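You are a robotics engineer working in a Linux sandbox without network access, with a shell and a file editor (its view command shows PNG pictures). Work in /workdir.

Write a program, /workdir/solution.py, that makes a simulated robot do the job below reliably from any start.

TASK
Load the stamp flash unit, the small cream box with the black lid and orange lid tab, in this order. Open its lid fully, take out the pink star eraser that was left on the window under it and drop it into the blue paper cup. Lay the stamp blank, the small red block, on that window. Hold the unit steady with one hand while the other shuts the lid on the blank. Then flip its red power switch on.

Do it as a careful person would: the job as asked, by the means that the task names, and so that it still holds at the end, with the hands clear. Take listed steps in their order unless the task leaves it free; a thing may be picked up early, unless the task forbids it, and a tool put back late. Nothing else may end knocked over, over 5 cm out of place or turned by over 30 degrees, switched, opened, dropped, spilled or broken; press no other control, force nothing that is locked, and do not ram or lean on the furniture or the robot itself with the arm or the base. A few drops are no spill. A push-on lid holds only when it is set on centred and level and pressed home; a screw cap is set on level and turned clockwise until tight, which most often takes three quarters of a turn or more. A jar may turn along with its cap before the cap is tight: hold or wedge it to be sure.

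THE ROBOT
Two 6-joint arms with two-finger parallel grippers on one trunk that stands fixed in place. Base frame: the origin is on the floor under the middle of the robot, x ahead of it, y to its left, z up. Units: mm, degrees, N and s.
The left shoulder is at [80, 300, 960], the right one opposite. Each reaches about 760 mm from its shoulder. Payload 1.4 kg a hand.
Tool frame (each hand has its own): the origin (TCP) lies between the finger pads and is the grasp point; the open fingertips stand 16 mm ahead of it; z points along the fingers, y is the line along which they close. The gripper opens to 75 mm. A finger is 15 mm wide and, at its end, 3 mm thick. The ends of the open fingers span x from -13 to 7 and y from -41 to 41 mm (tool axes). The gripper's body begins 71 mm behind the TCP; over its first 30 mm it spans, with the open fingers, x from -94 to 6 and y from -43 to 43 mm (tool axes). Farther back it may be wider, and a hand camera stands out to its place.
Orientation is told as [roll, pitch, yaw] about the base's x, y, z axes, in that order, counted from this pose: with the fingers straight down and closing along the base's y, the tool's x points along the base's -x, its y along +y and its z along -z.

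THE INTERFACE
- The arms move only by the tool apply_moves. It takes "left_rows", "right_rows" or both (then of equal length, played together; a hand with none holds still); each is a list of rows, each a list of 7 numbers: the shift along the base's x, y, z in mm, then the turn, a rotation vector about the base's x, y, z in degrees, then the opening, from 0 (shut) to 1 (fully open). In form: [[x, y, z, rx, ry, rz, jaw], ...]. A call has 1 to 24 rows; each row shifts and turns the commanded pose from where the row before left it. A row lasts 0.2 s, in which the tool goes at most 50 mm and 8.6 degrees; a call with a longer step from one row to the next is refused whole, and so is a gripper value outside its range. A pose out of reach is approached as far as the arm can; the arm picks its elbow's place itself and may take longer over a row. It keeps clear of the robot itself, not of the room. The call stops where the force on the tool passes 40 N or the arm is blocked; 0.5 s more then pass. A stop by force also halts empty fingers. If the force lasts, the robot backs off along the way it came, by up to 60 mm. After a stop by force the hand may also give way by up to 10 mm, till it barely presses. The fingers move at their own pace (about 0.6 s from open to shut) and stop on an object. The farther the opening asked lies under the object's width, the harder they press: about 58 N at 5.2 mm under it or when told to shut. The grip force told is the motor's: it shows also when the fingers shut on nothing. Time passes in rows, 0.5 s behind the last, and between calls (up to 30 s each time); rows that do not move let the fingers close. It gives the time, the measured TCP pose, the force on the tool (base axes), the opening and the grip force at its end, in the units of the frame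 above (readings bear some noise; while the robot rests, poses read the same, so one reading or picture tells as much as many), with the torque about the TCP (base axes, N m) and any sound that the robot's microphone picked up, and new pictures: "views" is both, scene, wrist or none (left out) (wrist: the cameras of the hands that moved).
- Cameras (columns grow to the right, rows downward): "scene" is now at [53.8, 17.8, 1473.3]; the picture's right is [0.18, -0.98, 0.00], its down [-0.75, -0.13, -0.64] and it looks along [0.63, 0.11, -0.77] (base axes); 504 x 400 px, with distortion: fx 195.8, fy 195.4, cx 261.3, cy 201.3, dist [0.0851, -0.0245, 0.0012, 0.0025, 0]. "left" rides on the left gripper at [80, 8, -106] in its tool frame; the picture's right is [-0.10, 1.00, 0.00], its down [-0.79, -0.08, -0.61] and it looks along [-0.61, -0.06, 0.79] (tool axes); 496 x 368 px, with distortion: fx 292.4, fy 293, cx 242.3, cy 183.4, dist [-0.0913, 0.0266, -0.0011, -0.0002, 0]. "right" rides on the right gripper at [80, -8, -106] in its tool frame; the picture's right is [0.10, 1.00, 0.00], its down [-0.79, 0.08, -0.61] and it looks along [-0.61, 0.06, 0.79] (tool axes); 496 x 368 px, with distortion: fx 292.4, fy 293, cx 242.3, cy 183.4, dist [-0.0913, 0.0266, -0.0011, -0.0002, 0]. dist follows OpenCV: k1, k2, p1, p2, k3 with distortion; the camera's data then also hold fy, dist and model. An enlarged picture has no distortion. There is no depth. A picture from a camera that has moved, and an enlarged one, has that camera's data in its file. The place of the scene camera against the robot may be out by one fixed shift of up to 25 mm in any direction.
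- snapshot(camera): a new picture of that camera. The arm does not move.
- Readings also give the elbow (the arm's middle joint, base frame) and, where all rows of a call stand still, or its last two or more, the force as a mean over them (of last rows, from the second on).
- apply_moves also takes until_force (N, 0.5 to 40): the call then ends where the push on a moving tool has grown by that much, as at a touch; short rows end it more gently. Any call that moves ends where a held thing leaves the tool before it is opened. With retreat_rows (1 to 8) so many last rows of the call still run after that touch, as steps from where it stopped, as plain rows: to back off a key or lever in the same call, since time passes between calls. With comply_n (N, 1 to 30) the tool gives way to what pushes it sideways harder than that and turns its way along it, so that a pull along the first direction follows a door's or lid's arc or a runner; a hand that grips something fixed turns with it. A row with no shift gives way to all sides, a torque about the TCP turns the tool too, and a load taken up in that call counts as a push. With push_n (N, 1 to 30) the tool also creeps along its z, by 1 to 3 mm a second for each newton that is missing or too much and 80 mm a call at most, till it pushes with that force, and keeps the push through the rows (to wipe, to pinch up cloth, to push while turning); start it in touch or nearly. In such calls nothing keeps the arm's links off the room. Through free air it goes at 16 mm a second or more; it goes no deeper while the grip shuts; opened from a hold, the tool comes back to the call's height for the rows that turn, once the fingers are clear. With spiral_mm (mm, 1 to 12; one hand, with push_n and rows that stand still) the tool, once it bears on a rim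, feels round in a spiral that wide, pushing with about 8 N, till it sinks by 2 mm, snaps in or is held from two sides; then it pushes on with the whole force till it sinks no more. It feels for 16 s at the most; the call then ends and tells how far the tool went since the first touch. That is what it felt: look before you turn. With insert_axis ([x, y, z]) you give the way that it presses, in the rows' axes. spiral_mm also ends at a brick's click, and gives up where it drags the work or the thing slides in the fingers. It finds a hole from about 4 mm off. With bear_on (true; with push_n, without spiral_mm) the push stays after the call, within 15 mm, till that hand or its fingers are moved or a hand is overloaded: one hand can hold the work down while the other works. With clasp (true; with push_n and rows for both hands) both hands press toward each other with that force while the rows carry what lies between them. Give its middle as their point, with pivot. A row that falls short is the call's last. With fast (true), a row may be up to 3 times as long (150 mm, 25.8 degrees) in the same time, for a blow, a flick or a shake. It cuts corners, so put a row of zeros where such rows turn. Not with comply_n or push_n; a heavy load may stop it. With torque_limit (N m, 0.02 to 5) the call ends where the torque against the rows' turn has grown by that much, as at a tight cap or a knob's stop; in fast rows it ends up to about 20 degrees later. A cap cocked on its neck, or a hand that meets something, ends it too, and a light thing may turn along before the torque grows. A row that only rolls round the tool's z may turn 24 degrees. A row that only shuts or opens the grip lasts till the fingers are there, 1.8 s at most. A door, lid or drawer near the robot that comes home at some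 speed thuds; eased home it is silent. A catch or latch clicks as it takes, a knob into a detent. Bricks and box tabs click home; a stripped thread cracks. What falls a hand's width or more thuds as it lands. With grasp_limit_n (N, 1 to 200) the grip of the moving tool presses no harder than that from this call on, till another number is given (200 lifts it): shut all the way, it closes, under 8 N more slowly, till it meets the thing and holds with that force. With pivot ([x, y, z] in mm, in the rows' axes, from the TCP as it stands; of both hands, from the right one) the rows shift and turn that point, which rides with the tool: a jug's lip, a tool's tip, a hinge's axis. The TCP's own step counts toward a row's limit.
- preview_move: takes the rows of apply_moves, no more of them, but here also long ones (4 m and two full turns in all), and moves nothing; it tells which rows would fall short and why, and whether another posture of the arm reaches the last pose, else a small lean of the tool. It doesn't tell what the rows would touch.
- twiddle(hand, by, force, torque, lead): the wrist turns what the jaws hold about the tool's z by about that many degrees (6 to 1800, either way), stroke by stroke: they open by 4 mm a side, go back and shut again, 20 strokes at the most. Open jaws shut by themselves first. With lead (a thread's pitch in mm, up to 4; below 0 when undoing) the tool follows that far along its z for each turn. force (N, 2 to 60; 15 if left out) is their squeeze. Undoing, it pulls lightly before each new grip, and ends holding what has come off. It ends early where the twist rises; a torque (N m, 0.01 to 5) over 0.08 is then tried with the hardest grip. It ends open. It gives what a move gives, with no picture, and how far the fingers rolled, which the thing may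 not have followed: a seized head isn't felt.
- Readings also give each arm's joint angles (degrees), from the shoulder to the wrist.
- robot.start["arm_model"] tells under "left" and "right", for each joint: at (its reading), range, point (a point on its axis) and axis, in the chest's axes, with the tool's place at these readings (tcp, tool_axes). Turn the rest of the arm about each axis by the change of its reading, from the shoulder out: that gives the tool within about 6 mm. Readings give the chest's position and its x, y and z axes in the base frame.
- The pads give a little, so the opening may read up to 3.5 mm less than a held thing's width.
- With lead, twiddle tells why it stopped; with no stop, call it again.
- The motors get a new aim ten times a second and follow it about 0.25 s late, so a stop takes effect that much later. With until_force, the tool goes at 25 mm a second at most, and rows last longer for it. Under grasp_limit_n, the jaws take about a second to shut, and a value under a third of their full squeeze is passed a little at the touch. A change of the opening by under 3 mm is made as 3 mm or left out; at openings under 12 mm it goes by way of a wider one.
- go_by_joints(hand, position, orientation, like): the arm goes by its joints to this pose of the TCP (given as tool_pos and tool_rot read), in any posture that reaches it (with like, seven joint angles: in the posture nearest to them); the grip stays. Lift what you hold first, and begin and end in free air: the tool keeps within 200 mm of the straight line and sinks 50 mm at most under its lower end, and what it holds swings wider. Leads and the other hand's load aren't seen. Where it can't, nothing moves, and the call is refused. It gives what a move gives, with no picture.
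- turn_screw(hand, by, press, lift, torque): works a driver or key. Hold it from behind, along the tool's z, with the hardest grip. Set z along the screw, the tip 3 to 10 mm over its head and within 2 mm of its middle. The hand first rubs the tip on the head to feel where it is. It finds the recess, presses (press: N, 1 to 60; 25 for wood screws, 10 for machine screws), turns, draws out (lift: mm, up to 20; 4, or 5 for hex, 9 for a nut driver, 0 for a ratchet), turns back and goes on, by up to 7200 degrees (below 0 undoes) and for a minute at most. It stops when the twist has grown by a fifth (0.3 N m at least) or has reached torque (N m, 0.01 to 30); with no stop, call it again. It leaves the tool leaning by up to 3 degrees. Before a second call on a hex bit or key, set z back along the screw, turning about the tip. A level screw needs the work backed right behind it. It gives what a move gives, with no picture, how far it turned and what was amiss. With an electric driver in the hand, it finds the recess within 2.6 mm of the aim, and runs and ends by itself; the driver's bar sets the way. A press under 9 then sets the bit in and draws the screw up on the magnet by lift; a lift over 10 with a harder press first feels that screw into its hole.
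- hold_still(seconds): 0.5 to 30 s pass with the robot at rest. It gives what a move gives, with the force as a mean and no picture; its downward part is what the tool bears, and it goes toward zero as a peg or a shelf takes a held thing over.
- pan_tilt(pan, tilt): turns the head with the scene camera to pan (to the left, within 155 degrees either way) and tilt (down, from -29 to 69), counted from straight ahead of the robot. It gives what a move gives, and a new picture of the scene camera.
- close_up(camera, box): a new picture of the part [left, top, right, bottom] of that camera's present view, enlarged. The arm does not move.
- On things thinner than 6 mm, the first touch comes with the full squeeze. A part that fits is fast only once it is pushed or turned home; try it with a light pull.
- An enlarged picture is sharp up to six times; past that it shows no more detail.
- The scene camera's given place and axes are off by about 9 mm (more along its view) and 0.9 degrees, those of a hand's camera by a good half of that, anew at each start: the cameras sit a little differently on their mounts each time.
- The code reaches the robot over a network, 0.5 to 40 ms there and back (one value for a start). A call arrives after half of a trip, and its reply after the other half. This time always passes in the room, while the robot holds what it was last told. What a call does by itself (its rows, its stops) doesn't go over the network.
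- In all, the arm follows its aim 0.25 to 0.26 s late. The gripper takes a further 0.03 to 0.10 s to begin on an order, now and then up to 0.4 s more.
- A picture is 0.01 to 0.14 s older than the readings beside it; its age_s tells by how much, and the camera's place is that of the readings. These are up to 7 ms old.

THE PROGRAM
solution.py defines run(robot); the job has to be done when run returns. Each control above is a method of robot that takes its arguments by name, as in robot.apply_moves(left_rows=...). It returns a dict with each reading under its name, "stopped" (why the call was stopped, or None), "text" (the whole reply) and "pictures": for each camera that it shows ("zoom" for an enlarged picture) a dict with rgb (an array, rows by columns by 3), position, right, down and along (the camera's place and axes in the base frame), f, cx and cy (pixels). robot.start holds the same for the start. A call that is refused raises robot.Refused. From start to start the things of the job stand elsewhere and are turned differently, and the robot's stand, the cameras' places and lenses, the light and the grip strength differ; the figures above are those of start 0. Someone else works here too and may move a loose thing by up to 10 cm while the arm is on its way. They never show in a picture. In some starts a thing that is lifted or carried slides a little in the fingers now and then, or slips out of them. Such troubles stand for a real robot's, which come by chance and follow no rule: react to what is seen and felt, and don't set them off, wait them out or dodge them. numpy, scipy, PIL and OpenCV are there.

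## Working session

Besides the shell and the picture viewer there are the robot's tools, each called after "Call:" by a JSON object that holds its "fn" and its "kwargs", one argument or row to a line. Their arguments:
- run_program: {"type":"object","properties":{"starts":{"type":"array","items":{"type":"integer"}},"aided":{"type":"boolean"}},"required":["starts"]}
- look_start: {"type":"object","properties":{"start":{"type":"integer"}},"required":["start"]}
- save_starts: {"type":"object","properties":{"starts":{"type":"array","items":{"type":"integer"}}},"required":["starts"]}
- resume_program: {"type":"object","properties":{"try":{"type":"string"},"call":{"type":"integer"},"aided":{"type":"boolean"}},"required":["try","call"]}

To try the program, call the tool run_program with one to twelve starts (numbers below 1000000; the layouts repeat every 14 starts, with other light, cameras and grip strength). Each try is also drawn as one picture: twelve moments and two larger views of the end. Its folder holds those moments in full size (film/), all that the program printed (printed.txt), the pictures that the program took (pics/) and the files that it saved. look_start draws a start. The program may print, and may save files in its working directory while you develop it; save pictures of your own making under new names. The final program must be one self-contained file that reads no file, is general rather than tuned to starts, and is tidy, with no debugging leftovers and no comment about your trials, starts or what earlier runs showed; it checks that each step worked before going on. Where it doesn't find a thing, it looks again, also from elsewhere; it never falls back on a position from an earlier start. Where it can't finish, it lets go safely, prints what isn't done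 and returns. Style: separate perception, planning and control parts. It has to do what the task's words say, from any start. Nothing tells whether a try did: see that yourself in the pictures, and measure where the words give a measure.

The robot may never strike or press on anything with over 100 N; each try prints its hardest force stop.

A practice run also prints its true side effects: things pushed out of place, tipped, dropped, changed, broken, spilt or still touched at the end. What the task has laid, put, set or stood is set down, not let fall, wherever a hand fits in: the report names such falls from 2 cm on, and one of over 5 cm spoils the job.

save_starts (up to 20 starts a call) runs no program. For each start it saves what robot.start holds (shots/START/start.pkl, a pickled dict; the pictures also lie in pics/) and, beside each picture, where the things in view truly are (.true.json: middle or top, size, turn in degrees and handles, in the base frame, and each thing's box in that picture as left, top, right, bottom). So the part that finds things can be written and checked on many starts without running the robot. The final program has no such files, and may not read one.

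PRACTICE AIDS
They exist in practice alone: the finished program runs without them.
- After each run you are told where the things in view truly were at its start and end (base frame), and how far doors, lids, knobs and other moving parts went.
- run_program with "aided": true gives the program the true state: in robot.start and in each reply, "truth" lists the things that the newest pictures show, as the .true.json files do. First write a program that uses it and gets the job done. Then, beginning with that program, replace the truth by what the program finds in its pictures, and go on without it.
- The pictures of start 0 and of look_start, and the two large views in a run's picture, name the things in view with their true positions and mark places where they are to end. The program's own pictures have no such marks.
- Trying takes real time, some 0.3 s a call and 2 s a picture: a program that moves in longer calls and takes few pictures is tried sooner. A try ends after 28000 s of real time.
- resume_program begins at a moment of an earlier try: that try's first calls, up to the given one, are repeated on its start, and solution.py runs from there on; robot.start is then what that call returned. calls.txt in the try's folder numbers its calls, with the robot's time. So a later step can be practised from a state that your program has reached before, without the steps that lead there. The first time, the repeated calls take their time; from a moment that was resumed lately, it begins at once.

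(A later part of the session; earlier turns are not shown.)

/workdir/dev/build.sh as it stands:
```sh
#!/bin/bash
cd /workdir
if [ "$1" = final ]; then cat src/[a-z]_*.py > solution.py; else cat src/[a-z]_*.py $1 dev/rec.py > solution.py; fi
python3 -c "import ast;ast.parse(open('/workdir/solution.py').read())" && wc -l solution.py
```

```bash
cd /workdir; cat src/d_finding.py src/f_arm.py
```

```text
# ======================================================================================================
# Perception: finding the things
# ======================================================================================================

WORK_AREA = ((280, 940), (-620, 620))  # x and y within the arms' reach
BENCH_HEIGHT = 880.0


class Thing:
    """A loose thing. place lies under its middle on its support; rest tells which of its sides is down."""

    def __init__(self, name, shape, size, period, rests=(Pose(),)):
        self.name, self.shape, self.size, self.period, self.rests = name, shape, size, period, rests
        self.place, self.rest, self.shade = None, rests[0], shape(Pose())[0].shade
        self.tried = []  # grasp poses that did not get hold of it

    @property
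    def frame(self):
        return self.place @ self.rest

    @property
    def upright(self):
        return self.rest is self.rests[0]

    def shifted(self, x):
        """Its place after a shift along x and y and a turn about z."""
        return self.place.moved((x[0], x[1], 0), Z * x[2])

    def parts(self, x=(0, 0, 0)):
        return self.shape(self.shifted(x) @ self.rest)

    def corners(self):
        """The corners of the boxes round its parts, in its own frame."""
        signs = np.array(list(itertools.product((-1, 1), repeat=3)))
        return np.vstack([part.pose.at(signs * part.half) for part in self.shape(Pose())])

    def share(self, fit):
        return fit.share(*(part.name for part in self.shape(Pose())))


class Bench:
    """What is known about the things on the bench."""

    def __init__(self):
        self.unit, self.lid, self.lever = None, 0.0, LEVER_OFF
        self.cup = Thing("cup", cup_parts, 75, 1)
        self.eraser = Thing("eraser", eraser_parts, 30, 72, (Pose(), Pose((6.7, 0, 15.1), turn(Y * -90))))
        self.blank = Thing("blank", blank_parts, 42, 180,
                           (Pose(), Pose((0, 0, 22.8), turn(X * 180)),
                            *(Pose((0, 11.5 * way, 15.3), turn(X * 90 * way)) for way in (1, -1)),
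                            *(Pose((-11.5 * way, 0, 26.5), turn(Y * 90 * way)) for way in (1, -1))))

    def fixture(self, lid=None):
        return unit_parts(self.unit, self.lid if lid is None else lid, self.lever)

    def loose(self, but=None):
        things = (self.cup, self.eraser, self.blank)
        return [part for thing in things if thing.place and thing is not but for part in thing.parts()]

    def obstacles(self, but=None):
        top = Box("bench", Pose(self.unit.p), (-900, -1200, -60), (900, 1200, 0))
        return [top, *self.fixture(), *self.loose(but)]

    def level_under(self, point):
        """The height of the surface under the point: the unit's top or the bench."""
        body = self.fixture()[0]
        return self.unit.p[2] + UNIT_TOP * (np.abs(self.unit.local(point)[:2]) < body.half[:2]).all()


def spots(view, shade, height, size, count):
    """Places on a level plane where a patch of that shade and size stands out, with their contrast."""
    cell, found = 4.0, []
    grid = np.stack(np.meshgrid(*(np.arange(*span, cell) for span in WORK_AREA), [height]), -1)[:, :, 0]
    plan, shown = view.sample(shade, grid), view.shows(view.project(grid))
    contrast = (cv2.GaussianBlur(plan, (0, 0), size / 4 / cell) - cv2.GaussianBlur(plan, (0, 0), size / cell)) * shown
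    while len(found) < count and contrast.max() > 0.06:
        found.append((contrast.max(), grid.reshape(-1, 3)[contrast.argmax()]))
        contrast[norm(grid - found[-1][1]) < 1.2 * size] = 0
    return found


def unit_guesses(view):
    """Poses of the shut unit, likeliest first: an orange patch at a dark square on something pale."""
    lid = [(u, v, TAB[2]) for u in (-50, 0, 50) for v in (-32, 20, 75)]
    rim = [(-85, -40, 75), (-85, 10, 75), (-85, -78, 75), (-40, -82, 75), (85, -30, 75), (85, 20, 75)]

    def likeness(unit):
        dark = np.percentile(view.sample("dark", unit.at(lid)), 20) - np.median(view.sample("dark", unit.at(rim)))
        orange = view.sample("orange", unit.at([TAB]))[0] - np.median(view.sample("orange", unit.at(rim)))
        return min(dark, orange) + 0.2 * dark

    turns = [turn(Z * yaw) for yaw in range(0, 360, 5)]
    guesses = [max((Pose(spot - R @ TAB, R) for R in turns), key=likeness)
               for _, spot in spots(view, "orange", BENCH_HEIGHT + TAB[2], 45, 14)]
    return sorted(guesses, key=likeness, reverse=True)[:3]


def fit_shut_unit(view, guess):
    """The shut unit's pose, and the shift and turn of the camera that set it level on the bench; or None."""
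    def model(x):
        camera, unit = view.pose.moved(Z * x[0], (x[1], x[2], 0)), guess.moved(x[3:6], Z * x[6])
        return view.seen_from(camera), unit_parts(unit, 0, LEVER_OFF)

    fit = Fit(model, [16, 1, 1, 30, 30, 5, 8], 80, 3.0)
    return (guess.moved(fit.x[3:6], Z * fit.x[6]), np.r_[0, 0, fit.x[:3], 0]) if fit.share() > 0.65 else None


def fit_camera(view, bench):
    """The shift and turn of the camera that bring the unit to where it is known to stand."""
    def model(x):
        return view.seen_from(view.pose.moved(x[:3], x[3:])), bench.fixture()

    fit = Fit(model, [8, 8, 8, 0.7, 0.7, 0.7], 50, 3.0)
    return fit.x if fit.share() > 0.65 else np.zeros(6)


def fit_mount(view, gap):
    """The pose of a hand's camera in the tool frame, corrected by the outline of the fingers."""
    def model(x):
        return view.seen_from(view.pose.moved(x[:3], x[3:])), [Finger(side, gap) for side in (-1, 1)]

    fit = Fit(model, [5, 4, 5, 0.35, 0.35, 0.35], 30, 2.0)
    return view.pose.moved(fit.x[:3], fit.x[3:]) if fit.share() > 0.7 else view.pose


def fit_hold(view, thing, hold):
    """The pose of a held thing in the tool frame, corrected by how far it has slid or turned between the pads."""
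    fit = Fit(lambda x: (view, thing.shape(hold.moved(x[:3], Y * x[3]))), [6, 1.5, 6, 9], 40, 2.0)
    return hold.moved(fit.x[:3], Y * fit.x[3]) if fit.share() > 0.6 else hold


def beside_hand(view, gap):
    """The pixels of a hand camera's view (posed in the tool frame) that the hand itself leaves open."""
    mask = np.zeros(view.free.shape, np.uint8)
    body = [(6.5, -62, -60), (6.5, 62, -60), (6.5, 62, -120), (6.5, -62, -120)]
    for shape in [body] + [Finger(side, gap).place(Finger.SHADOW) for side in (-1, 1)]:
        cv2.fillPoly(mask, [np.round(view.project(shape)).astype(np.int32)], 1)
    return cv2.dilate(mask, np.ones((9, 9), np.uint8)) == 0


def fit_unit(view, bench, lid_angles):
    """Updates the unit's place and its lid's angle from a picture. Tells whether it matched."""
    def model(lid):
        return lambda x: (view, unit_parts(bench.unit.moved((x[0], x[1], 0), Z * x[2]), lid + x[3], bench.lever)
                          + blinds(bench.loose()))

    for lid in lid_angles:
        fit = Fit(model(lid), [45, 45, 8, 6], 140)
        if fit.share() > 0.65 and fit.share("lid", "tab") > 0.55:
            bench.unit, bench.lid = bench.unit.moved((fit.x[0], fit.x[1], 0), Z * fit.x[2]), lid + fit.x[3]
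            return True
    return False


def fit_lever(view, bench):
    """Updates the angle of the switch's lever from a picture. Tells whether it matched."""
    def model(lever):
        return lambda x: (view, unit_parts(bench.unit.moved(x[:3]), bench.lid, lever + x[3]))

    fits = {lever: Fit(model(lever), [1.5, 1.5, 1.5, 8], 14, 2.0, 1) for lever in (LEVER_OFF, 0, LEVER_ON)}
    lever, fit = max(fits.items(), key=lambda entry: entry[1].share("lever"))
    if fit.share("lever") > 0.55:
        bench.lever = lever + fit.x[3]
    return fit.share("lever") > 0.55


def fit_thing(view, bench, thing, spot):
    """Looks for the thing near a spot on its support, in every turn and on each side. Tells whether it is there."""
    trial, screens, found = copy.copy(thing), blinds(bench.fixture()), []
    for trial.rest in thing.rests:
        for yaw in range(0, thing.period if trial.upright else 180, 24):
            trial.place = Pose(spot, turn(Z * yaw))
            fit = Fit(lambda x: (view, trial.parts(x) + screens), [12, 12, 15], 55, 3.0, 1)
            found.append((fit.share() - 0.03 * (not trial.upright), trial.shifted(fit.x), trial.rest))
    share, place, rest = max(found, key=lambda entry: entry[0])
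    if share > 0.64:
        thing.place, thing.rest = place, rest
    return share > 0.64


def locate(thing, bench, view, enlarge):
    """Finds a loose thing on the bench or on the unit. enlarge(point, radius) gives a closer picture."""
    middle, candidates = 0.7 * thing.corners()[:, 2].max(), []
    for level in bench.unit.p[2] + np.array([0, UNIT_TOP]):
        for contrast, spot in spots(view, thing.shade, level + middle, thing.size, 10):
            hidden = any(part.hides(view.pose.p, spot[None])[0] for part in bench.fixture())
            if not hidden and abs(bench.level_under(spot) - level) < 1:
                nearness = np.exp(-norm((spot - (thing.place or bench.unit).p)[:2]) / 150)
                candidates.append((contrast * (1 + 4 * nearness), spot))
    for _, spot in sorted(candidates, key=lambda entry: -entry[0])[:6]:
        if fit_thing(enlarge(spot, 60 + thing.size), bench, thing, spot - Z * middle):
            return True
    return False


def pink_in_cup(view, cup):
    """Whether something much redder than the cup shows through its mouth."""
    grid = np.stack(np.meshgrid(np.arange(-40, 41), np.arange(-40, 41), [CUP_HEIGHT]), -1).reshape(-1, 3)
    mouth = cup.place.at(grid[norm(grid[:, :2]) < CUP_RADIUS - 3])
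    redness = view.sample("red", mouth[view.shows(view.project(mouth))])
    return len(redness) > 500 and (redness > np.percentile(redness, 25) + 0.4).sum() > 30


def red_across(view, blank):
    """Whether a level view shows red across the whole width of the blank, as it was last seen."""
    block = blank.parts()[0]
    across = direction(np.cross(block.pose.p - view.pose.p, Z))
    half_width = np.abs(across @ block.pose.R) @ block.half - 4
    lines = block.pose.at(np.outer((-5, -2, 1), Z))[:, None] + np.outer(np.linspace(-1, 1, 21), across * half_width)
    return np.mean(view.sample("red", lines).max(0) > 0.2) > 0.85


def on_window(bench, thing):
    """Whether the thing lies upright and wholly on the window."""
    corners = bench.unit.local(thing.frame.at(thing.corners())) - WINDOW
    return thing.upright and abs(corners[:, 2].min()) < 3 and (np.abs(corners[:, :2]) < WINDOW_HALF).all()


# ======================================================================================================
# Planning: the arms' kinematics
# ======================================================================================================


class Arm:
    """The kinematics of one arm, from the model that the robot gives of itself."""

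    JOINTS = [0, 1, 3, 4, 5, 6]  # the readings of joints that move
    STIFFNESS = np.array([1400, 1400, 1400, 350, 250, 250])  # N mm a degree
    FRICTION = np.array([0.18, 0.6, 0.38, 0.22, 0.15, 0.2])  # degrees by which a moving joint trails

    def __init__(self, start, side):
        model = start["arm_model"][side]
        chest = Pose(start["chest position"], np.array(start["chest axes"], float).T)
        self.home, self.limits = np.array(model["at"])[self.JOINTS], np.array(model["range"])[self.JOINTS]
        self.points = chest.at(np.array(model["point"])[self.JOINTS])
        self.axes = direction(np.array(model["axis"])[self.JOINTS] @ chest.R.T)
        self.tool = chest @ Pose(model["tcp"], Rotation.from_matrix(np.array(model["tool_axes"]).T).as_matrix())

    def chain(self, joints):
        """The tool's pose, and a point on each joint's axis with that axis."""
        R, p, points, axes = np.eye(3), np.zeros(3), [], []
        for point, axis, angle in zip(self.points, self.axes, joints - self.home):
            points.append(R @ point + p)
            axes.append(R @ axis)
            step = turn(axis * angle)
            R, p = R @ step, p + R @ (point - step @ point)
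        return Pose(p, R) @ self.tool, np.array(points), np.array(axes)

    def forward(self, joints):
        return self.chain(joints)[0]

    def azimuth(self, point):
        """The heading of the arm's plane when the tool is at that point."""
        return heading(np.asarray(point) - self.points[0])

    def levers(self, joints):
        """How far the tool moves for a radian of each joint."""
        pose, points, axes = self.chain(joints)
        return np.cross(axes, pose.p - points)

    def give(self, joints, force):
        """How far the soft joints have to be commanded beyond their place for the tool to exert a force."""
        return self.levers(joints) @ force / self.STIFFNESS

    def correction(self, joints, shift, sense):
        """A small change of the joints that shifts the tool about so, with no large joint turning against sense."""
        slopes = np.r_[np.radians(self.levers(joints).T), 0.7 * self.chain(joints)[2].T, 0.7 * np.eye(6)]
        back = np.where(np.arange(6) < 3, 1e-3, 2.0)
        bounds = -np.where(sense < 0, 2.0, back), np.where(sense > 0, 2.0, back)
        return lsq_linear(slopes, np.r_[shift, np.zeros(9)], bounds).x

    def seed(self, goal):
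        return np.array([self.azimuth(goal.p) * self.axes[0, 2], 35, 60, 35, 90, 0])

    def inverse(self, goal, seed):
        """Joint angles for the goal, near the seed, and by how much they miss it (mm)."""
        joints = np.array(seed, float)
        for _ in range(40):
            pose, points, axes = self.chain(joints)
            miss = np.r_[goal.p - pose.p, 200 * np.radians(turn_between(pose.R, goal.R))]
            if norm(miss) < 0.1:
                break
            slopes = np.r_[np.cross(axes, pose.p - points).T, 200 * axes.T]
            step = np.degrees(np.linalg.solve(slopes.T @ slopes + 25 * np.eye(6), slopes.T @ miss))
            joints = joints + step * min(1, 20 / np.abs(step).max())
            joints[2] = max(joints[2], 12)
        return joints, norm(miss)
```

```bash
cd /workdir; dev/build.sh final; awk 'length>120' solution.py | wc -l; grep -n -i "truth\|debug\|pickle\|open(\|imwrite\|trial\b" solution.py | head; cp solution.py /workdir/dev/final_v1.py; md5sum solution.py
```

```text
1724 solution.py
0
637:    trial, screens, found = copy.copy(thing), blinds(bench.fixture()), []
638:    for trial.rest in thing.rests:
639:        for yaw in range(0, thing.period if trial.upright else 180, 24):
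640:            trial.place = Pose(spot, turn(Z * yaw))
641:            fit = Fit(lambda x: (view, trial.parts(x) + screens), [12, 12, 15], 55, 3.0, 1)
642:            found.append((fit.share() - 0.03 * (not trial.upright), trial.shifted(fit.x), trial.rest))
1e6009649b65b5ad396e1c60edf18f34  solution.py
```

Call:
{"fn": "run_program", "kwargs": {
  "starts": [300,301,302,303,304,305,306,307,308,309,310,311]
}}

```text
start 300: the program ran to its end; ended at 349 s after 208 calls; force stops 0; side effects: none; picture: runs/029_start300/film.png
truly, at the start (base frame, mm): flash unit lid middle [683.0, -87.0, 991.0], turned to -0.0 degrees (shut 0.0, open 100.0); treat cup middle [510.0, -348.0, 915.0], turned 73.0 degrees; stamp blank middle [534.0, 76.0, 891.0], turned -30.0 degrees; stamp flash unit middle [670.0, -100.0, 931.0], turned -45.0 degrees; stamp flash unit power switch middle [547.0, -124.0, 916.0], turned to -0.0 degrees (shut 0.0, open 48.0); sign pouch middle [520.0, 350.0, 881.0], turned -91.0 degrees; sign pouch middle [524.0, 344.0, 882.0], turned -93.0 degrees; mini notebook drawer middle [631.0, 268.0, 759.0], slid to 0.0 (shut 0.0, open 315.0); bunting flag middle [525.0, -470.0, 880.0], its own corners [[460.0, -415.0, 880.0], [460.0, -525.0, 880.0], [590.0, -525.0, 880.0], [590.0, -415.0, 880.0]], 100% lying open; heat bench ribbon spool drawer middle [631.0, -398.0, 759.0], slid to 0.0 (shut 0.0, open 315.0); laminator middle [760.0, 340.0, 960.0], turned -90.0 degrees; stamp flash unit flash button middle [674.0, -195.0, 964.0], slid to -0.0 (shut 0.0, open 3.0); bar tack machine sew button middle [632.0, -540.0, 934.0], slid to -0.0 (shut 0.0, open 3.0); presser foot middle [710.0, -376.0, 995.0], slid to 30.0 (shut 0.0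, open 30.0)
truly, at the end (base frame, mm): flash unit lid middle [683.0, -87.0, 992.0], turned to 0.2 degrees (shut 0.0, open 100.0); treat cup middle [510.0, -348.0, 915.0], turned 73.0 degrees; stamp blank middle [674.0, -98.0, 971.0], turned -73.0 degrees; flash window top [672.0, -98.0, 960.0], turned -45.0 degrees; stamp flash unit middle [670.0, -100.0, 931.0], turned -45.0 degrees; stamp flash unit power switch middle [548.0, -123.0, 928.0], turned to 48.0 degrees (shut 0.0, open 48.0); sign pouch middle [520.0, 350.0, 881.0], turned -91.0 degrees; sign pouch middle [524.0, 344.0, 882.0], turned -93.0 degrees; bunting flag middle [525.0, -470.0, 880.0], its own corners [[460.0, -415.0, 880.0], [460.0, -525.0, 880.0], [590.0, -525.0, 880.0], [590.0, -415.0, 880.0]], 100% lying open; laminator power switch middle [630.0, 375.0, 934.0], turned to -0.0 degrees (shut 0.0, open 48.0); tacker needle bar middle [700.0, -405.0, 1026.0], slid to -0.0 (shut 0.0, open 40.0); bar tack machine sew button middle [632.0, -540.0, 934.0], slid to -0.0 (shut 0.0, open 3.0); presser foot middle [710.0, -376.0, 995.0], slid to 30.0 (shut 0.0, open 30.0); bar tack machine power switch middle [637.0, -620.0, 984.0], turned to -0.0 degrees (shut 0.0, open 48.0); stamp flash unit flash button middle [674.0, -195.0, 964.0], slid to -0.0 (shut 0.0, open 3.0); thread reel middle [700.0, -540.0, 1154.0], turned -90.0 degrees
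truly, parts that move: flash unit lid turns from 0 (shut) to 100 (open) degrees: -0 at the start, -0 to 100 on the way, 0.2 at the end; stamp flash unit power switch turns from 0 (shut) to 48 (open) degrees: -0 at the start, -0 to 48 on the way, 48 at the end; mini notebook drawer slides from 0 (shut) to 315 (open) mm: 0 at the start, 0 to 0 on the way, 0 at the end; heat bench ribbon spool drawer slides from 0 (shut) to 315 (open) mm: 0 at the start, 0 to 0 on the way, 0 at the end; stamp flash unit flash button slides from 0 (shut) to 3 (open) mm: -0 at the start, -0 to -0 on the way, -0 at the end; bar tack machine sew button slides from 0 (shut) to 3 (open) mm: -0 at the start, -0 to -0 on the way, -0 at the end; presser foot slides from 0 (shut) to 30 (open) mm: 30 at the start, 30 to 30 on the way, 30 at the end; laminator power switch turns from 0 (shut) to 48 (open) degrees: -0 at the start, -0 to -0 on the way, -0 at the end
lay_blank: the right hand does not see the blank where it was
Done: the eraser is in the cup, the blank lies under the shut lid, and the unit is on.

start 301: the program ran to its end; ended at 693 s after 380 calls; force stops 0; side effects: none; picture: runs/029_start301/film.png
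truly, at the start (base frame, mm): flash unit lid middle [683.0, -37.0, 991.0], turned to -0.0 degrees (shut 0.0, open 100.0); treat cup middle [564.0, -260.0, 915.0], turned 105.0 degrees; stamp blank middle [598.0, 137.0, 891.0], turned -36.0 degrees; stamp flash unit middle [670.0, -50.0, 931.0], turned -45.0 degrees; stamp flash unit power switch middle [547.0, -74.0, 916.0], turned to -0.0 degrees (shut 0.0, open 48.0); sign pouch middle [524.0, 394.0, 882.0], turned -93.0 degrees; sign pouch middle [520.0, 400.0, 881.0], turned -91.0 degrees; bunting flag middle [525.0, -420.0, 880.0], its own corners [[460.0, -365.0, 880.0], [460.0, -475.0, 880.0], [590.0, -475.0, 880.0], [590.0, -365.0, 880.0]], 100% lying open; mini notebook drawer middle [631.0, 318.0, 759.0], slid to 0.0 (shut 0.0, open 315.0); heat bench ribbon spool drawer middle [631.0, -348.0, 759.0], slid to 0.0 (shut 0.0, open 315.0); stamp flash unit flash button middle [674.0, -145.0, 964.0], slid to -0.0 (shut 0.0, open 3.0); presser foot middle [710.0, -326.0, 995.0], slid to 30.0 (shut 0.0, open 30.0); bar tack machine power switch middle [637.0, -570.0, 984.0], turned to -0.0 degrees (shut 0.0, open 48.0); laminator middle [760.0, 390.0, 960.0], turned -90.0 degrees; thread reel middle [700.0, -490.0, 1154.0], turned -90.0 degrees
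truly, at the end (base frame, mm): flash unit lid middle [683.0, -37.0, 992.0], turned to 0.2 degrees (shut 0.0, open 100.0); treat cup middle [564.0, -260.0, 915.0], turned 105.0 degrees; stamp blank middle [675.0, -49.0, 971.0], turned -28.0 degrees; flash window top [672.0, -48.0, 960.0], turned -45.0 degrees; stamp flash unit middle [670.0, -50.0, 931.0], turned -45.0 degrees; stamp flash unit power switch middle [548.0, -73.0, 928.0], turned to 48.0 degrees (shut 0.0, open 48.0); sign pouch middle [520.0, 400.0, 881.0], turned -91.0 degrees; sign pouch middle [524.0, 394.0, 882.0], turned -93.0 degrees; bunting flag middle [525.0, -420.0, 880.0], its own corners [[460.0, -365.0, 880.0], [460.0, -475.0, 880.0], [590.0, -475.0, 880.0], [590.0, -365.0, 880.0]], 100% lying open; laminator power switch middle [630.0, 425.0, 934.0], turned to -0.0 degrees (shut 0.0, open 48.0); bar tack machine sew button middle [632.0, -490.0, 934.0], slid to -0.0 (shut 0.0, open 3.0); tacker needle bar middle [700.0, -355.0, 1026.0], slid to -0.0 (shut 0.0, open 40.0); bar tack machine power switch middle [637.0, -570.0, 984.0], turned to -0.0 degrees (shut 0.0, open 48.0); presser foot middle [710.0, -326.0, 995.0], slid to 30.0 (shut 0.0, open 30.0); thread reel middle [700.0, -490.0, 1154.0], turned -90.0 degrees; stamp flash unit flash button middle [674.0, -145.0, 964.0], slid to -0.0 (shut 0.0, open 3.0)
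truly, parts that move: flash unit lid turns from 0 (shut) to 100 (open) degrees: -0 at the start, -0 to 100 on the way, 0.2 at the end; stamp flash unit power switch turns from 0 (shut) to 48 (open) degrees: -0 at the start, -0 to 48 on the way, 48 at the end; mini notebook drawer slides from 0 (shut) to 315 (open) mm: 0 at the start, 0 to 0 on the way, 0 at the end; heat bench ribbon spool drawer slides from 0 (shut) to 315 (open) mm: 0 at the start, 0 to 0 on the way, 0 at the end; stamp flash unit flash button slides from 0 (shut) to 3 (open) mm: -0 at the start, -0 to -0 on the way, -0 at the end; presser foot slides from 0 (shut) to 30 (open) mm: 30 at the start, 30 to 30 on the way, 30 at the end; bar tack machine power switch turns from 0 (shut) to 48 (open) degrees: -0 at the start, -0 to -0 on the way, -0 at the end; laminator power switch turns from 0 (shut) to 48 (open) degrees: -0 at the start, -0 to -0 on the way, -0 at the end
shut_lid: the blank is not seen under the lid where it was laid
shut_lid: the blank is not seen under the lid where it was laid
Done: the eraser is in the cup, the blank lies under the shut lid, and the unit is on.

start 302: the program ran to its end; ended at 360 s after 212 calls; force stops 0; side effects: none; picture: runs/029_start302/film.png
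truly, at the start (base frame, mm): flash unit lid middle [733.0, 63.0, 991.0], turned to -0.0 degrees (shut 0.0, open 100.0); treat cup middle [587.0, -159.0, 915.0], turned -90.0 degrees; stamp blank middle [540.0, 217.0, 891.0], turned -143.0 degrees; stamp flash unit middle [720.0, 50.0, 931.0], turned -45.0 degrees; stamp flash unit power switch middle [597.0, 26.0, 916.0], turned to -0.0 degrees (shut 0.0, open 48.0); bunting flag middle [575.0, -320.0, 880.0], its own corners [[510.0, -265.0, 880.0], [510.0, -375.0, 880.0], [640.0, -375.0, 880.0], [640.0, -265.0, 880.0]], 100% lying open; sign pouch middle [574.0, 494.0, 882.0], turned -93.0 degrees; sign pouch middle [570.0, 500.0, 881.0], turned -91.0 degrees; heat bench ribbon spool drawer middle [681.0, -248.0, 759.0], slid to 0.0 (shut 0.0, open 315.0); mini notebook drawer middle [681.0, 418.0, 759.0], slid to 0.0 (shut 0.0, open 315.0); bar tack machine power switch middle [687.0, -470.0, 984.0], turned to -0.0 degrees (shut 0.0, open 48.0); presser foot middle [760.0, -226.0, 995.0], slid to 30.0 (shut 0.0, open 30.0); stamp flash unit flash button middle [724.0, -45.0, 964.0], slid to -0.0 (shut 0.0, open 3.0)
truly, at the end (base frame, mm): flash unit lid middle [733.0, 63.0, 992.0], turned to 0.2 degrees (shut 0.0, open 100.0); treat cup middle [587.0, -159.0, 915.0], turned -90.0 degrees; stamp blank middle [721.0, 55.0, 971.0], turned 158.0 degrees; flash window top [722.0, 52.0, 960.0], turned -45.0 degrees; stamp flash unit middle [720.0, 50.0, 931.0], turned -45.0 degrees; stamp flash unit power switch middle [598.0, 27.0, 928.0], turned to 48.0 degrees (shut 0.0, open 48.0); sign pouch middle [570.0, 500.0, 881.0], turned -91.0 degrees; bunting flag middle [575.0, -320.0, 880.0], its own corners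 [[510.0, -265.0, 880.0], [510.0, -375.0, 880.0], [640.0, -375.0, 880.0], [640.0, -265.0, 880.0]], 100% lying open; sign pouch middle [574.0, 494.0, 882.0], turned -93.0 degrees; bar tack machine power switch middle [687.0, -470.0, 984.0], turned to -0.0 degrees (shut 0.0, open 48.0); bar tack machine sew button middle [682.0, -390.0, 934.0], slid to -0.0 (shut 0.0, open 3.0); laminator power switch middle [680.0, 525.0, 934.0], turned to -0.0 degrees (shut 0.0, open 48.0); thread reel middle [750.0, -390.0, 1154.0], turned -90.0 degrees; tacker needle bar middle [750.0, -255.0, 1026.0], slid to -0.0 (shut 0.0, open 40.0); tacker handwheel middle [750.0, -523.0, 1085.0], turned to 0.0 degrees (shut 0.0, open 360.0)
truly, parts that move: flash unit lid turns from 0 (shut) to 100 (open) degrees: -0 at the start, -0 to 100 on the way, 0.2 at the end; stamp flash unit power switch turns from 0 (shut) to 48 (open) degrees: -0 at the start, -0 to 48 on the way, 48 at the end; heat bench ribbon spool drawer slides from 0 (shut) to 315 (open) mm: 0 at the start, 0 to 0 on the way, 0 at the end; mini notebook drawer slides from 0 (shut) to 315 (open) mm: 0 at the start, 0 to 0 on the way, 0 at the end; bar tack machine power switch turns from 0 (shut) to 48 (open) degrees: -0 at the start, -0 to -0 on the way, -0 at the end; presser foot slides from 0 (shut) to 30 (open) mm: 30 at the start, 30 to 30 on the way, 30 at the end; stamp flash unit flash button slides from 0 (shut) to 3 (open) mm: -0 at the start, -0 to -0 on the way, -0 at the end; laminator power switch turns from 0 (shut) to 48 (open) degrees: -0 at the start, -0 to -0 on the way, -0 at the end
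Done: the eraser is in the cup, the blank lies under the shut lid, and the unit is on.

start 303: the program ran to its end; ended at 329 s after 195 calls; force stops 0; side effects: none; picture: runs/029_start303/film.png
truly, at the start (base frame, mm): flash unit lid middle [633.0, 63.0, 991.0], turned to -0.0 degrees (shut 0.0, open 100.0); treat cup middle [502.0, -200.0, 915.0], turned 37.0 degrees; stamp blank middle [435.0, 272.0, 891.0], turned 107.0 degrees; stamp flash unit middle [620.0, 50.0, 931.0], turned -45.0 degrees; stamp flash unit power switch middle [497.0, 26.0, 916.0], turned to -0.0 degrees (shut 0.0, open 48.0); bunting flag middle [475.0, -320.0, 880.0], its own corners [[410.0, -265.0, 880.0], [410.0, -375.0, 880.0], [540.0, -375.0, 880.0], [540.0, -265.0, 880.0]], 100% lying open; sign pouch middle [474.0, 494.0, 882.0], turned -93.0 degrees; sign pouch middle [470.0, 500.0, 881.0], turned -91.0 degrees; heat bench ribbon spool drawer middle [581.0, -248.0, 759.0], slid to 0.0 (shut 0.0, open 315.0); mini notebook drawer middle [581.0, 418.0, 759.0], slid to 0.0 (shut 0.0, open 315.0); bar tack machine power switch middle [587.0, -470.0, 984.0], turned to -0.0 degrees (shut 0.0, open 48.0); laminator power switch middle [580.0, 525.0, 934.0], turned to -0.0 degrees (shut 0.0, open 48.0); presser foot middle [660.0, -226.0, 995.0], slid to 30.0 (shut 0.0, open 30.0); stamp flash unit flash button middle [624.0, -45.0, 964.0], slid to -0.0 (shut 0.0, open 3.0); thread reel middle [650.0, -390.0, 1154.0], turned -90.0 degrees
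truly, at the end (base frame, mm): flash unit lid middle [633.0, 63.0, 992.0], turned to 0.3 degrees (shut 0.0, open 100.0); treat cup middle [502.0, -200.0, 915.0], turned 37.0 degrees; stamp blank middle [624.0, 54.0, 971.0], turned 65.0 degrees; flash window top [622.0, 52.0, 960.0], turned -45.0 degrees; stamp flash unit middle [620.0, 50.0, 931.0], turned -45.0 degrees; stamp flash unit power switch middle [497.0, 26.0, 928.0], turned to 47.8 degrees (shut 0.0, open 48.0); bunting flag middle [475.0, -320.0, 880.0], its own corners [[410.0, -265.0, 880.0], [410.0, -375.0, 880.0], [540.0, -375.0, 880.0], [540.0, -265.0, 880.0]], 100% lying open; sign pouch middle [474.0, 494.0, 882.0], turned -93.0 degrees; sign pouch middle [470.0, 500.0, 881.0], turned -91.0 degrees; bar tack machine power switch middle [587.0, -470.0, 984.0], turned to -0.0 degrees (shut 0.0, open 48.0); bar tack machine sew button middle [582.0, -390.0, 934.0], slid to -0.0 (shut 0.0, open 3.0); laminator power switch middle [580.0, 525.0, 934.0], turned to -0.0 degrees (shut 0.0, open 48.0); thread reel middle [650.0, -390.0, 1154.0], turned -90.0 degrees; tacker handwheel middle [650.0, -523.0, 1085.0], turned to 0.0 degrees (shut 0.0, open 360.0); tacker needle bar middle [650.0, -255.0, 1026.0], slid to -0.0 (shut 0.0, open 40.0); presser foot middle [660.0, -226.0, 995.0], slid to 30.0 (shut 0.0, open 30.0)
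truly, parts that move: flash unit lid turns from 0 (shut) to 100 (open) degrees: -0 at the start, -0 to 100 on the way, 0.3 at the end; stamp flash unit power switch turns from 0 (shut) to 48 (open) degrees: -0 at the start, -0 to 47.8 on the way, 47.8 at the end; heat bench ribbon spool drawer slides from 0 (shut) to 315 (open) mm: 0 at the start, 0 to 0 on the way, 0 at the end; mini notebook drawer slides from 0 (shut) to 315 (open) mm: 0 at the start, 0 to 0 on the way, 0 at the end; bar tack machine power switch turns from 0 (shut) to 48 (open) degrees: -0 at the start, -0 to -0 on the way, -0 at the end; laminator power switch turns from 0 (shut) to 48 (open) degrees: -0 at the start, -0 to -0 on the way, -0 at the end; presser foot slides from 0 (shut) to 30 (open) mm: 30 at the start, 30 to 30 on the way, 30 at the end; stamp flash unit flash button slides from 0 (shut) to 3 (open) mm: -0 at the start, -0 to -0 on the way, -0 at the end
Done: the eraser is in the cup, the blank lies under the shut lid, and the unit is on.

start 304: the program ran to its end; ended at 322 s after 194 calls; force stops 0; side effects: none; picture: runs/029_start304/film.png
truly, at the start (base frame, mm): flash unit lid middle [633.0, -37.0, 991.0], turned to -0.0 degrees (shut 0.0, open 100.0); treat cup middle [468.0, -240.0, 915.0], turned 0.0 degrees; stamp blank middle [444.0, 141.0, 891.0], turned 136.0 degrees; stamp flash unit middle [620.0, -50.0, 931.0], turned -45.0 degrees; stamp flash unit power switch middle [497.0, -74.0, 916.0], turned to -0.0 degrees (shut 0.0, open 48.0); sign pouch middle [470.0, 400.0, 881.0], turned -91.0 degrees; sign pouch middle [474.0, 394.0, 882.0], turned -93.0 degrees; bunting flag middle [475.0, -420.0, 880.0], its own corners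 [[410.0, -365.0, 880.0], [410.0, -475.0, 880.0], [540.0, -475.0, 880.0], [540.0, -365.0, 880.0]], 100% lying open; laminator power switch middle [580.0, 425.0, 934.0], turned to -0.0 degrees (shut 0.0, open 48.0); mini notebook drawer middle [581.0, 318.0, 759.0], slid to 0.0 (shut 0.0, open 315.0); heat bench ribbon spool drawer middle [581.0, -348.0, 759.0], slid to 0.0 (shut 0.0, open 315.0); bar tack machine sew button middle [582.0, -490.0, 934.0], slid to -0.0 (shut 0.0, open 3.0); stamp flash unit flash button middle [624.0, -145.0, 964.0], slid to -0.0 (shut 0.0, open 3.0); presser foot middle [660.0, -326.0, 995.0], slid to 30.0 (shut 0.0, open 30.0); bar tack machine power switch middle [587.0, -570.0, 984.0], turned to -0.0 degrees (shut 0.0, open 48.0); laminator middle [710.0, 390.0, 960.0], turned -90.0 degrees
truly, at the end (base frame, mm): flash unit lid middle [633.0, -37.0, 992.0], turned to 0.2 degrees (shut 0.0, open 100.0); star eraser middle [471.0, -243.0, 891.0], turned -99.0 degrees; treat cup middle [468.0, -240.0, 915.0], turned 0.0 degrees; stamp blank middle [627.0, -46.0, 971.0], turned 115.0 degrees; flash window top [622.0, -48.0, 960.0], turned -45.0 degrees; stamp flash unit middle [620.0, -50.0, 931.0], turned -45.0 degrees; stamp flash unit power switch middle [498.0, -73.0, 928.0], turned to 48.0 degrees (shut 0.0, open 48.0); sign pouch middle [470.0, 400.0, 881.0], turned -91.0 degrees; sign pouch middle [474.0, 394.0, 882.0], turned -93.0 degrees; bunting flag middle [475.0, -420.0, 880.0], its own corners [[410.0, -365.0, 880.0], [410.0, -475.0, 880.0], [540.0, -475.0, 880.0], [540.0, -365.0, 880.0]], 100% lying open; laminator power switch middle [580.0, 425.0, 934.0], turned to -0.0 degrees (shut 0.0, open 48.0); bar tack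 machine sew button middle [582.0, -490.0, 934.0], slid to -0.0 (shut 0.0, open 3.0); tacker needle bar middle [650.0, -355.0, 1026.0], slid to -0.0 (shut 0.0, open 40.0); bar tack machine power switch middle [587.0, -570.0, 984.0], turned to -0.0 degrees (shut 0.0, open 48.0); thread reel middle [650.0, -490.0, 1154.0], turned -90.0 degrees; presser foot middle [660.0, -326.0, 995.0], slid to 30.0 (shut 0.0, open 30.0)
truly, parts that move: flash unit lid turns from 0 (shut) to 100 (open) degrees: -0 at the start, -0 to 100 on the way, 0.2 at the end; stamp flash unit power switch turns from 0 (shut) to 48 (open) degrees: -0 at the start, -0 to 48 on the way, 48 at the end; laminator power switch turns from 0 (shut) to 48 (open) degrees: -0 at the start, -0 to -0 on the way, -0 at the end; mini notebook drawer slides from 0 (shut) to 315 (open) mm: 0 at the start, 0 to 0 on the way, 0 at the end; heat bench ribbon spool drawer slides from 0 (shut) to 315 (open) mm: 0 at the start, 0 to 0 on the way, 0 at the end; bar tack machine sew button slides from 0 (shut) to 3 (open) mm: -0 at the start, -0 to -0 on the way, -0 at the end; stamp flash unit flash button slides from 0 (shut) to 3 (open) mm: -0 at the start, -0 to -0 on the way, -0 at the end; presser foot slides from 0 (shut) to 30 (open) mm: 30 at the start, 30 to 30 on the way, 30 at the end
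Done: the eraser is in the cup, the blank lies under the shut lid, and the unit is on.

start 305: the program ran to its end; ended at 336 s after 197 calls; force stops 0; side effects: none; picture: runs/029_start305/film.png
truly, at the start (base frame, mm): flash unit lid middle [683.0, -37.0, 991.0], turned to -0.0 degrees (shut 0.0, open 100.0); treat cup middle [542.0, -242.0, 915.0], turned 2.0 degrees; stamp blank middle [579.0, 131.0, 891.0], turned -49.0 degrees; stamp flash unit middle [670.0, -50.0, 931.0], turned -45.0 degrees; stamp flash unit power switch middle [547.0, -74.0, 916.0], turned to -0.0 degrees (shut 0.0, open 48.0); sign pouch middle [524.0, 394.0, 882.0], turned -93.0 degrees; sign pouch middle [520.0, 400.0, 881.0], turned -91.0 degrees; bunting flag middle [525.0, -420.0, 880.0], its own corners [[460.0, -365.0, 880.0], [460.0, -475.0, 880.0], [590.0, -475.0, 880.0], [590.0, -365.0, 880.0]], 100% lying open; mini notebook drawer middle [631.0, 318.0, 759.0], slid to 0.0 (shut 0.0, open 315.0); heat bench ribbon spool drawer middle [631.0, -348.0, 759.0], slid to 0.0 (shut 0.0, open 315.0); stamp flash unit flash button middle [674.0, -145.0, 964.0], slid to -0.0 (shut 0.0, open 3.0); presser foot middle [710.0, -326.0, 995.0], slid to 30.0 (shut 0.0, open 30.0); bar tack machine power switch middle [637.0, -570.0, 984.0], turned to -0.0 degrees (shut 0.0, open 48.0); laminator middle [760.0, 390.0, 960.0], turned -90.0 degrees; thread reel middle [700.0, -490.0, 1154.0], turned -90.0 degrees
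truly, at the end (base frame, mm): flash unit lid middle [683.0, -37.0, 992.0], turned to 0.2 degrees (shut 0.0, open 100.0); treat cup middle [542.0, -242.0, 915.0], turned 2.0 degrees; stamp blank middle [674.0, -47.0, 971.0], turned -30.0 degrees; flash window top [672.0, -48.0, 960.0], turned -45.0 degrees; stamp flash unit middle [670.0, -50.0, 931.0], turned -45.0 degrees; stamp flash unit power switch middle [548.0, -73.0, 928.0], turned to 48.0 degrees (shut 0.0, open 48.0); bunting flag middle [525.0, -420.0, 880.0], its own corners [[460.0, -365.0, 880.0], [460.0, -475.0, 880.0], [590.0, -475.0, 880.0], [590.0, -365.0, 880.0]], 100% lying open; sign pouch middle [520.0, 400.0, 881.0], turned -91.0 degrees; sign pouch middle [524.0, 394.0, 882.0], turned -93.0 degrees; laminator power switch middle [630.0, 425.0, 934.0], turned to -0.0 degrees (shut 0.0, open 48.0); bar tack machine sew button middle [632.0, -490.0, 934.0], slid to -0.0 (shut 0.0, open 3.0); bar tack machine power switch middle [637.0, -570.0, 984.0], turned to -0.0 degrees (shut 0.0, open 48.0); tacker needle bar middle [700.0, -355.0, 1026.0], slid to -0.0 (shut 0.0, open 40.0); thread reel middle [700.0, -490.0, 1154.0], turned -90.0 degrees; presser foot middle [710.0, -326.0, 995.0], slid to 30.0 (shut 0.0, open 30.0); tacker handwheel middle [700.0, -623.0, 1085.0], turned to 0.0 degrees (shut 0.0, open 360.0)
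truly, parts that move: flash unit lid turns from 0 (shut) to 100 (open) degrees: -0 at the start, -0 to 100 on the way, 0.2 at the end; stamp flash unit power switch turns from 0 (shut) to 48 (open) degrees: -0 at the start, -0 to 48 on the way, 48 at the end; mini notebook drawer slides from 0 (shut) to 315 (open) mm: 0 at the start, 0 to 0 on the way, 0 at the end; heat bench ribbon spool drawer slides from 0 (shut) to 315 (open) mm: 0 at the start, 0 to 0 on the way, 0 at the end; stamp flash unit flash button slides from 0 (shut) to 3 (open) mm: -0 at the start, -0 to -0 on the way, -0 at the end; presser foot slides from 0 (shut) to 30 (open) mm: 30 at the start, 30 to 30 on the way, 30 at the end; bar tack machine power switch turns from 0 (shut) to 48 (open) degrees: -0 at the start, -0 to -0 on the way, -0 at the end; laminator power switch turns from 0 (shut) to 48 (open) degrees: -0 at the start, -0 to -0 on the way, -0 at the end
Done: the eraser is in the cup, the blank lies under the shut lid, and the unit is on.

start 306: the program ran to its end; ended at 710 s after 395 calls; force stops 0; side effects: none; picture: runs/029_start306/film.png
truly, at the start (base frame, mm): flash unit lid middle [683.0, -87.0, 991.0], turned to -0.0 degrees (shut 0.0, open 100.0); treat cup middle [475.0, -279.0, 915.0], turned -2.0 degrees; stamp blank middle [573.0, 177.0, 891.0], turned -47.0 degrees; stamp flash unit middle [670.0, -100.0, 931.0], turned -45.0 degrees; stamp flash unit power switch middle [547.0, -124.0, 916.0], turned to -0.0 degrees (shut 0.0, open 48.0); sign pouch middle [520.0, 350.0, 881.0], turned -91.0 degrees; sign pouch middle [524.0, 344.0, 882.0], turned -93.0 degrees; mini notebook drawer middle [631.0, 268.0, 759.0], slid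 to 0.0 (shut 0.0, open 315.0); bunting flag middle [525.0, -470.0, 880.0], its own corners [[460.0, -415.0, 880.0], [460.0, -525.0, 880.0], [590.0, -525.0, 880.0], [590.0, -415.0, 880.0]], 100% lying open; heat bench ribbon spool drawer middle [631.0, -398.0, 759.0], slid to 0.0 (shut 0.0, open 315.0); laminator middle [760.0, 340.0, 960.0], turned -90.0 degrees; stamp flash unit flash button middle [674.0, -195.0, 964.0], slid to -0.0 (shut 0.0, open 3.0); bar tack machine sew button middle [632.0, -540.0, 934.0], slid to -0.0 (shut 0.0, open 3.0); presser foot middle [710.0, -376.0, 995.0], slid to 30.0 (shut 0.0, open 30.0)
truly, at the end (base frame, mm): flash unit lid middle [683.0, -87.0, 992.0], turned to 0.2 degrees (shut 0.0, open 100.0); treat cup middle [475.0, -279.0, 915.0], turned -3.0 degrees; stamp blank middle [677.0, -101.0, 971.0], turned -33.0 degrees; flash window top [672.0, -98.0, 960.0], turned -45.0 degrees; stamp flash unit middle [670.0, -100.0, 931.0], turned -45.0 degrees; stamp flash unit power switch middle [548.0, -123.0, 928.0], turned to 48.0 degrees (shut 0.0, open 48.0); sign pouch middle [520.0, 350.0, 881.0], turned -91.0 degrees; sign pouch middle [524.0, 344.0, 882.0], turned -93.0 degrees; bunting flag middle [525.0, -470.0, 880.0], its own corners [[460.0, -415.0, 880.0], [460.0, -525.0, 880.0], [590.0, -525.0, 880.0], [590.0, -415.0, 880.0]], 100% lying open; laminator power switch middle [630.0, 375.0, 934.0], turned to -0.0 degrees (shut 0.0, open 48.0); bar tack machine sew button middle [632.0, -540.0, 934.0], slid to -0.0 (shut 0.0, open 3.0); tacker needle bar middle [700.0, -405.0, 1026.0], slid to -0.0 (shut 0.0, open 40.0); presser foot middle [710.0, -376.0, 995.0], slid to 30.0 (shut 0.0, open 30.0); bar tack machine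 power switch middle [637.0, -620.0, 984.0], turned to -0.0 degrees (shut 0.0, open 48.0); thread reel middle [700.0, -540.0, 1154.0], turned -90.0 degrees; stamp flash unit flash button middle [674.0, -195.0, 964.0], slid to -0.0 (shut 0.0, open 3.0)
truly, parts that move: flash unit lid turns from 0 (shut) to 100 (open) degrees: -0 at the start, -0 to 100 on the way, 0.2 at the end; stamp flash unit power switch turns from 0 (shut) to 48 (open) degrees: -0 at the start, -0 to 48 on the way, 48 at the end; mini notebook drawer slides from 0 (shut) to 315 (open) mm: 0 at the start, 0 to 0 on the way, 0 at the end; heat bench ribbon spool drawer slides from 0 (shut) to 315 (open) mm: 0 at the start, 0 to 0 on the way, 0 at the end; stamp flash unit flash button slides from 0 (shut) to 3 (open) mm: -0 at the start, -0 to -0 on the way, -0 at the end; bar tack machine sew button slides from 0 (shut) to 3 (open) mm: -0 at the start, -0 to -0 on the way, -0 at the end; presser foot slides from 0 (shut) to 30 (open) mm: 30 at the start, 30 to 30 on the way, 30 at the end; laminator power switch turns from 0 (shut) to 48 (open) degrees: -0 at the start, -0 to -0 on the way, -0 at the end
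shut_lid: the blank is not seen under the lid where it was laid
shut_lid: the blank is not seen under the lid where it was laid
Done: the eraser is in the cup, the blank lies under the shut lid, and the unit is on.

start 307: the program ran to its end; ended at 337 s after 203 calls; force stops 0; side effects: none; picture: runs/029_start307/film.png
truly, at the start (base frame, mm): flash unit lid middle [633.0, 63.0, 991.0], turned to -0.0 degrees (shut 0.0, open 100.0); treat cup middle [510.0, -179.0, 915.0], turned 40.0 degrees; stamp blank middle [492.0, 313.0, 891.0], turned 101.0 degrees; stamp flash unit middle [620.0, 50.0, 931.0], turned -45.0 degrees; stamp flash unit power switch middle [497.0, 26.0, 916.0], turned to -0.0 degrees (shut 0.0, open 48.0); bunting flag middle [475.0, -320.0, 880.0], its own corners [[410.0, -265.0, 880.0], [410.0, -375.0, 880.0], [540.0, -375.0, 880.0], [540.0, -265.0, 880.0]], 100% lying open; sign pouch middle [474.0, 494.0, 882.0], turned -93.0 degrees; sign pouch middle [470.0, 500.0, 881.0], turned -91.0 degrees; bar tack machine sew button middle [582.0, -390.0, 934.0], slid to -0.0 (shut 0.0, open 3.0); heat bench ribbon spool drawer middle [581.0, -248.0, 759.0], slid to 0.0 (shut 0.0, open 315.0); mini notebook drawer middle [581.0, 418.0, 759.0], slid to 0.0 (shut 0.0, open 315.0); bar tack machine power switch middle [587.0, -470.0, 984.0], turned to -0.0 degrees (shut 0.0, open 48.0); presser foot middle [660.0, -226.0, 995.0], slid to 30.0 (shut 0.0, open 30.0); stamp flash unit flash button middle [624.0, -45.0, 964.0], slid to -0.0 (shut 0.0, open 3.0); thread reel middle [650.0, -390.0, 1154.0], turned -90.0 degrees
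truly, at the end (base frame, mm): flash unit lid middle [633.0, 63.0, 992.0], turned to 0.2 degrees (shut 0.0, open 100.0); treat cup middle [510.0, -179.0, 915.0], turned 40.0 degrees; stamp blank middle [622.0, 53.0, 971.0], turned 62.0 degrees; flash window top [622.0, 52.0, 960.0], turned -45.0 degrees; stamp flash unit middle [620.0, 50.0, 931.0], turned -45.0 degrees; stamp flash unit power switch middle [498.0, 27.0, 928.0], turned to 48.0 degrees (shut 0.0, open 48.0); bunting flag middle [475.0, -320.0, 880.0], its own corners [[410.0, -265.0, 880.0], [410.0, -375.0, 880.0], [540.0, -375.0, 880.0], [540.0, -265.0, 880.0]], 100% lying open; sign pouch middle [474.0, 494.0, 882.0], turned -93.0 degrees; sign pouch middle [470.0, 500.0, 881.0], turned -91.0 degrees; bar tack machine power switch middle [587.0, -470.0, 984.0], turned to -0.0 degrees (shut 0.0, open 48.0); bar tack machine sew button middle [582.0, -390.0, 934.0], slid to -0.0 (shut 0.0, open 3.0); laminator power switch middle [580.0, 525.0, 934.0], turned to -0.0 degrees (shut 0.0, open 48.0); thread reel middle [650.0, -390.0, 1154.0], turned -90.0 degrees; tacker needle bar middle [650.0, -255.0, 1026.0], slid to -0.0 (shut 0.0, open 40.0); tacker handwheel middle [650.0, -523.0, 1085.0], turned to 0.0 degrees (shut 0.0, open 360.0); presser foot middle [660.0, -226.0, 995.0], slid to 30.0 (shut 0.0, open 30.0)
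truly, parts that move: flash unit lid turns from 0 (shut) to 100 (open) degrees: -0 at the start, -0 to 100 on the way, 0.2 at the end; stamp flash unit power switch turns from 0 (shut) to 48 (open) degrees: -0 at the start, -0 to 48 on the way, 48 at the end; bar tack machine sew button slides from 0 (shut) to 3 (open) mm: -0 at the start, -0 to -0 on the way, -0 at the end; heat bench ribbon spool drawer slides from 0 (shut) to 315 (open) mm: 0 at the start, 0 to 0 on the way, 0 at the end; mini notebook drawer slides from 0 (shut) to 315 (open) mm: 0 at the start, 0 to 0 on the way, 0 at the end; bar tack machine power switch turns from 0 (shut) to 48 (open) degrees: -0 at the start, -0 to -0 on the way, -0 at the end; presser foot slides from 0 (shut) to 30 (open) mm: 30 at the start, 30 to 30 on the way, 30 at the end; stamp flash unit flash button slides from 0 (shut) to 3 (open) mm: -0 at the start, -0 to -0 on the way, -0 at the end
lay_blank: the left hand does not see the blank where it was
Done: the eraser is in the cup, the blank lies under the shut lid, and the unit is on.

start 308: the program ran to its end; ended at 322 s after 191 calls; force stops 0; side effects: none; picture: runs/029_start308/film.png
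truly, at the start (base frame, mm): flash unit lid middle [683.0, 113.0, 991.0], turned to -0.0 degrees (shut 0.0, open 100.0); treat cup middle [503.0, -138.0, 915.0], turned -123.0 degrees; stamp blank middle [491.0, 156.0, 891.0], turned -154.0 degrees; stamp flash unit middle [670.0, 100.0, 931.0], turned -45.0 degrees; stamp flash unit power switch middle [547.0, 76.0, 916.0], turned to -0.0 degrees (shut 0.0, open 48.0); bunting flag middle [525.0, -270.0, 880.0], its own corners [[460.0, -215.0, 880.0], [460.0, -325.0, 880.0], [590.0, -325.0, 880.0], [590.0, -215.0, 880.0]], 100% lying open; sign pouch middle [524.0, 544.0, 882.0], turned -93.0 degrees; sign pouch middle [520.0, 550.0, 881.0], turned -91.0 degrees; heat bench ribbon spool drawer middle [631.0, -198.0, 759.0], slid to 0.0 (shut 0.0, open 315.0); mini notebook drawer middle [631.0, 468.0, 759.0], slid to 0.0 (shut 0.0, open 315.0); presser foot middle [710.0, -176.0, 995.0], slid to 30.0 (shut 0.0, open 30.0); tacker handwheel middle [700.0, -473.0, 1085.0], turned to 0.0 degrees (shut 0.0, open 360.0); thread reel middle [700.0, -340.0, 1154.0], turned -90.0 degrees; stamp flash unit flash button middle [674.0, 5.0, 964.0], slid to -0.0 (shut 0.0, open 3.0); laminator middle [760.0, 540.0, 960.0], turned -90.0 degrees
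truly, at the end (base frame, mm): flash unit lid middle [683.0, 113.0, 992.0], turned to 0.2 degrees (shut 0.0, open 100.0); treat cup middle [503.0, -138.0, 915.0], turned -123.0 degrees; stamp blank middle [671.0, 106.0, 971.0], turned 161.0 degrees; flash window top [672.0, 102.0, 960.0], turned -45.0 degrees; stamp flash unit middle [670.0, 100.0, 931.0], turned -45.0 degrees; stamp flash unit power switch middle [548.0, 77.0, 928.0], turned to 48.0 degrees (shut 0.0, open 48.0); bunting flag middle [525.0, -270.0, 880.0], its own corners [[460.0, -215.0, 880.0], [460.0, -325.0, 880.0], [590.0, -325.0, 880.0], [590.0, -215.0, 880.0]], 100% lying open; sign pouch middle [524.0, 544.0, 882.0], turned -93.0 degrees; bar tack machine power switch middle [637.0, -420.0, 984.0], turned to -0.0 degrees (shut 0.0, open 48.0); sign pouch middle [520.0, 550.0, 881.0], turned -91.0 degrees; bar tack machine sew button middle [632.0, -340.0, 934.0], slid to -0.0 (shut 0.0, open 3.0); laminator power switch middle [630.0, 575.0, 934.0], turned to -0.0 degrees (shut 0.0, open 48.0); tacker handwheel middle [700.0, -473.0, 1085.0], turned to 0.0 degrees (shut 0.0, open 360.0); thread reel middle [700.0, -340.0, 1154.0], turned -90.0 degrees; tacker needle bar middle [700.0, -205.0, 1026.0], slid to -0.0 (shut 0.0, open 40.0); presser foot middle [710.0, -176.0, 995.0], slid to 30.0 (shut 0.0, open 30.0)
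truly, parts that move: flash unit lid turns from 0 (shut) to 100 (open) degrees: -0 at the start, -0 to 100 on the way, 0.2 at the end; stamp flash unit power switch turns from 0 (shut) to 48 (open) degrees: -0 at the start, -0 to 48 on the way, 48 at the end; heat bench ribbon spool drawer slides from 0 (shut) to 315 (open) mm: 0 at the start, 0 to 0 on the way, 0 at the end; mini notebook drawer slides from 0 (shut) to 315 (open) mm: 0 at the start, 0 to 0 on the way, 0 at the end; presser foot slides from 0 (shut) to 30 (open) mm: 30 at the start, 30 to 30 on the way, 30 at the end; tacker handwheel turns from 0 (shut) to 360 (open) degrees: 0 at the start, 0 to 0 on the way, 0 at the end; stamp flash unit flash button slides from 0 (shut) to 3 (open) mm: -0 at the start, -0 to -0 on the way, -0 at the end; laminator power switch turns from 0 (shut) to 48 (open) degrees: -0 at the start, -0 to -0 on the way, -0 at the end
Done: the eraser is in the cup, the blank lies under the shut lid, and the unit is on.

start 309: the program ran to its end; ended at 335 s after 195 calls; force stops 0; side effects: none; picture: runs/029_start309/film.png
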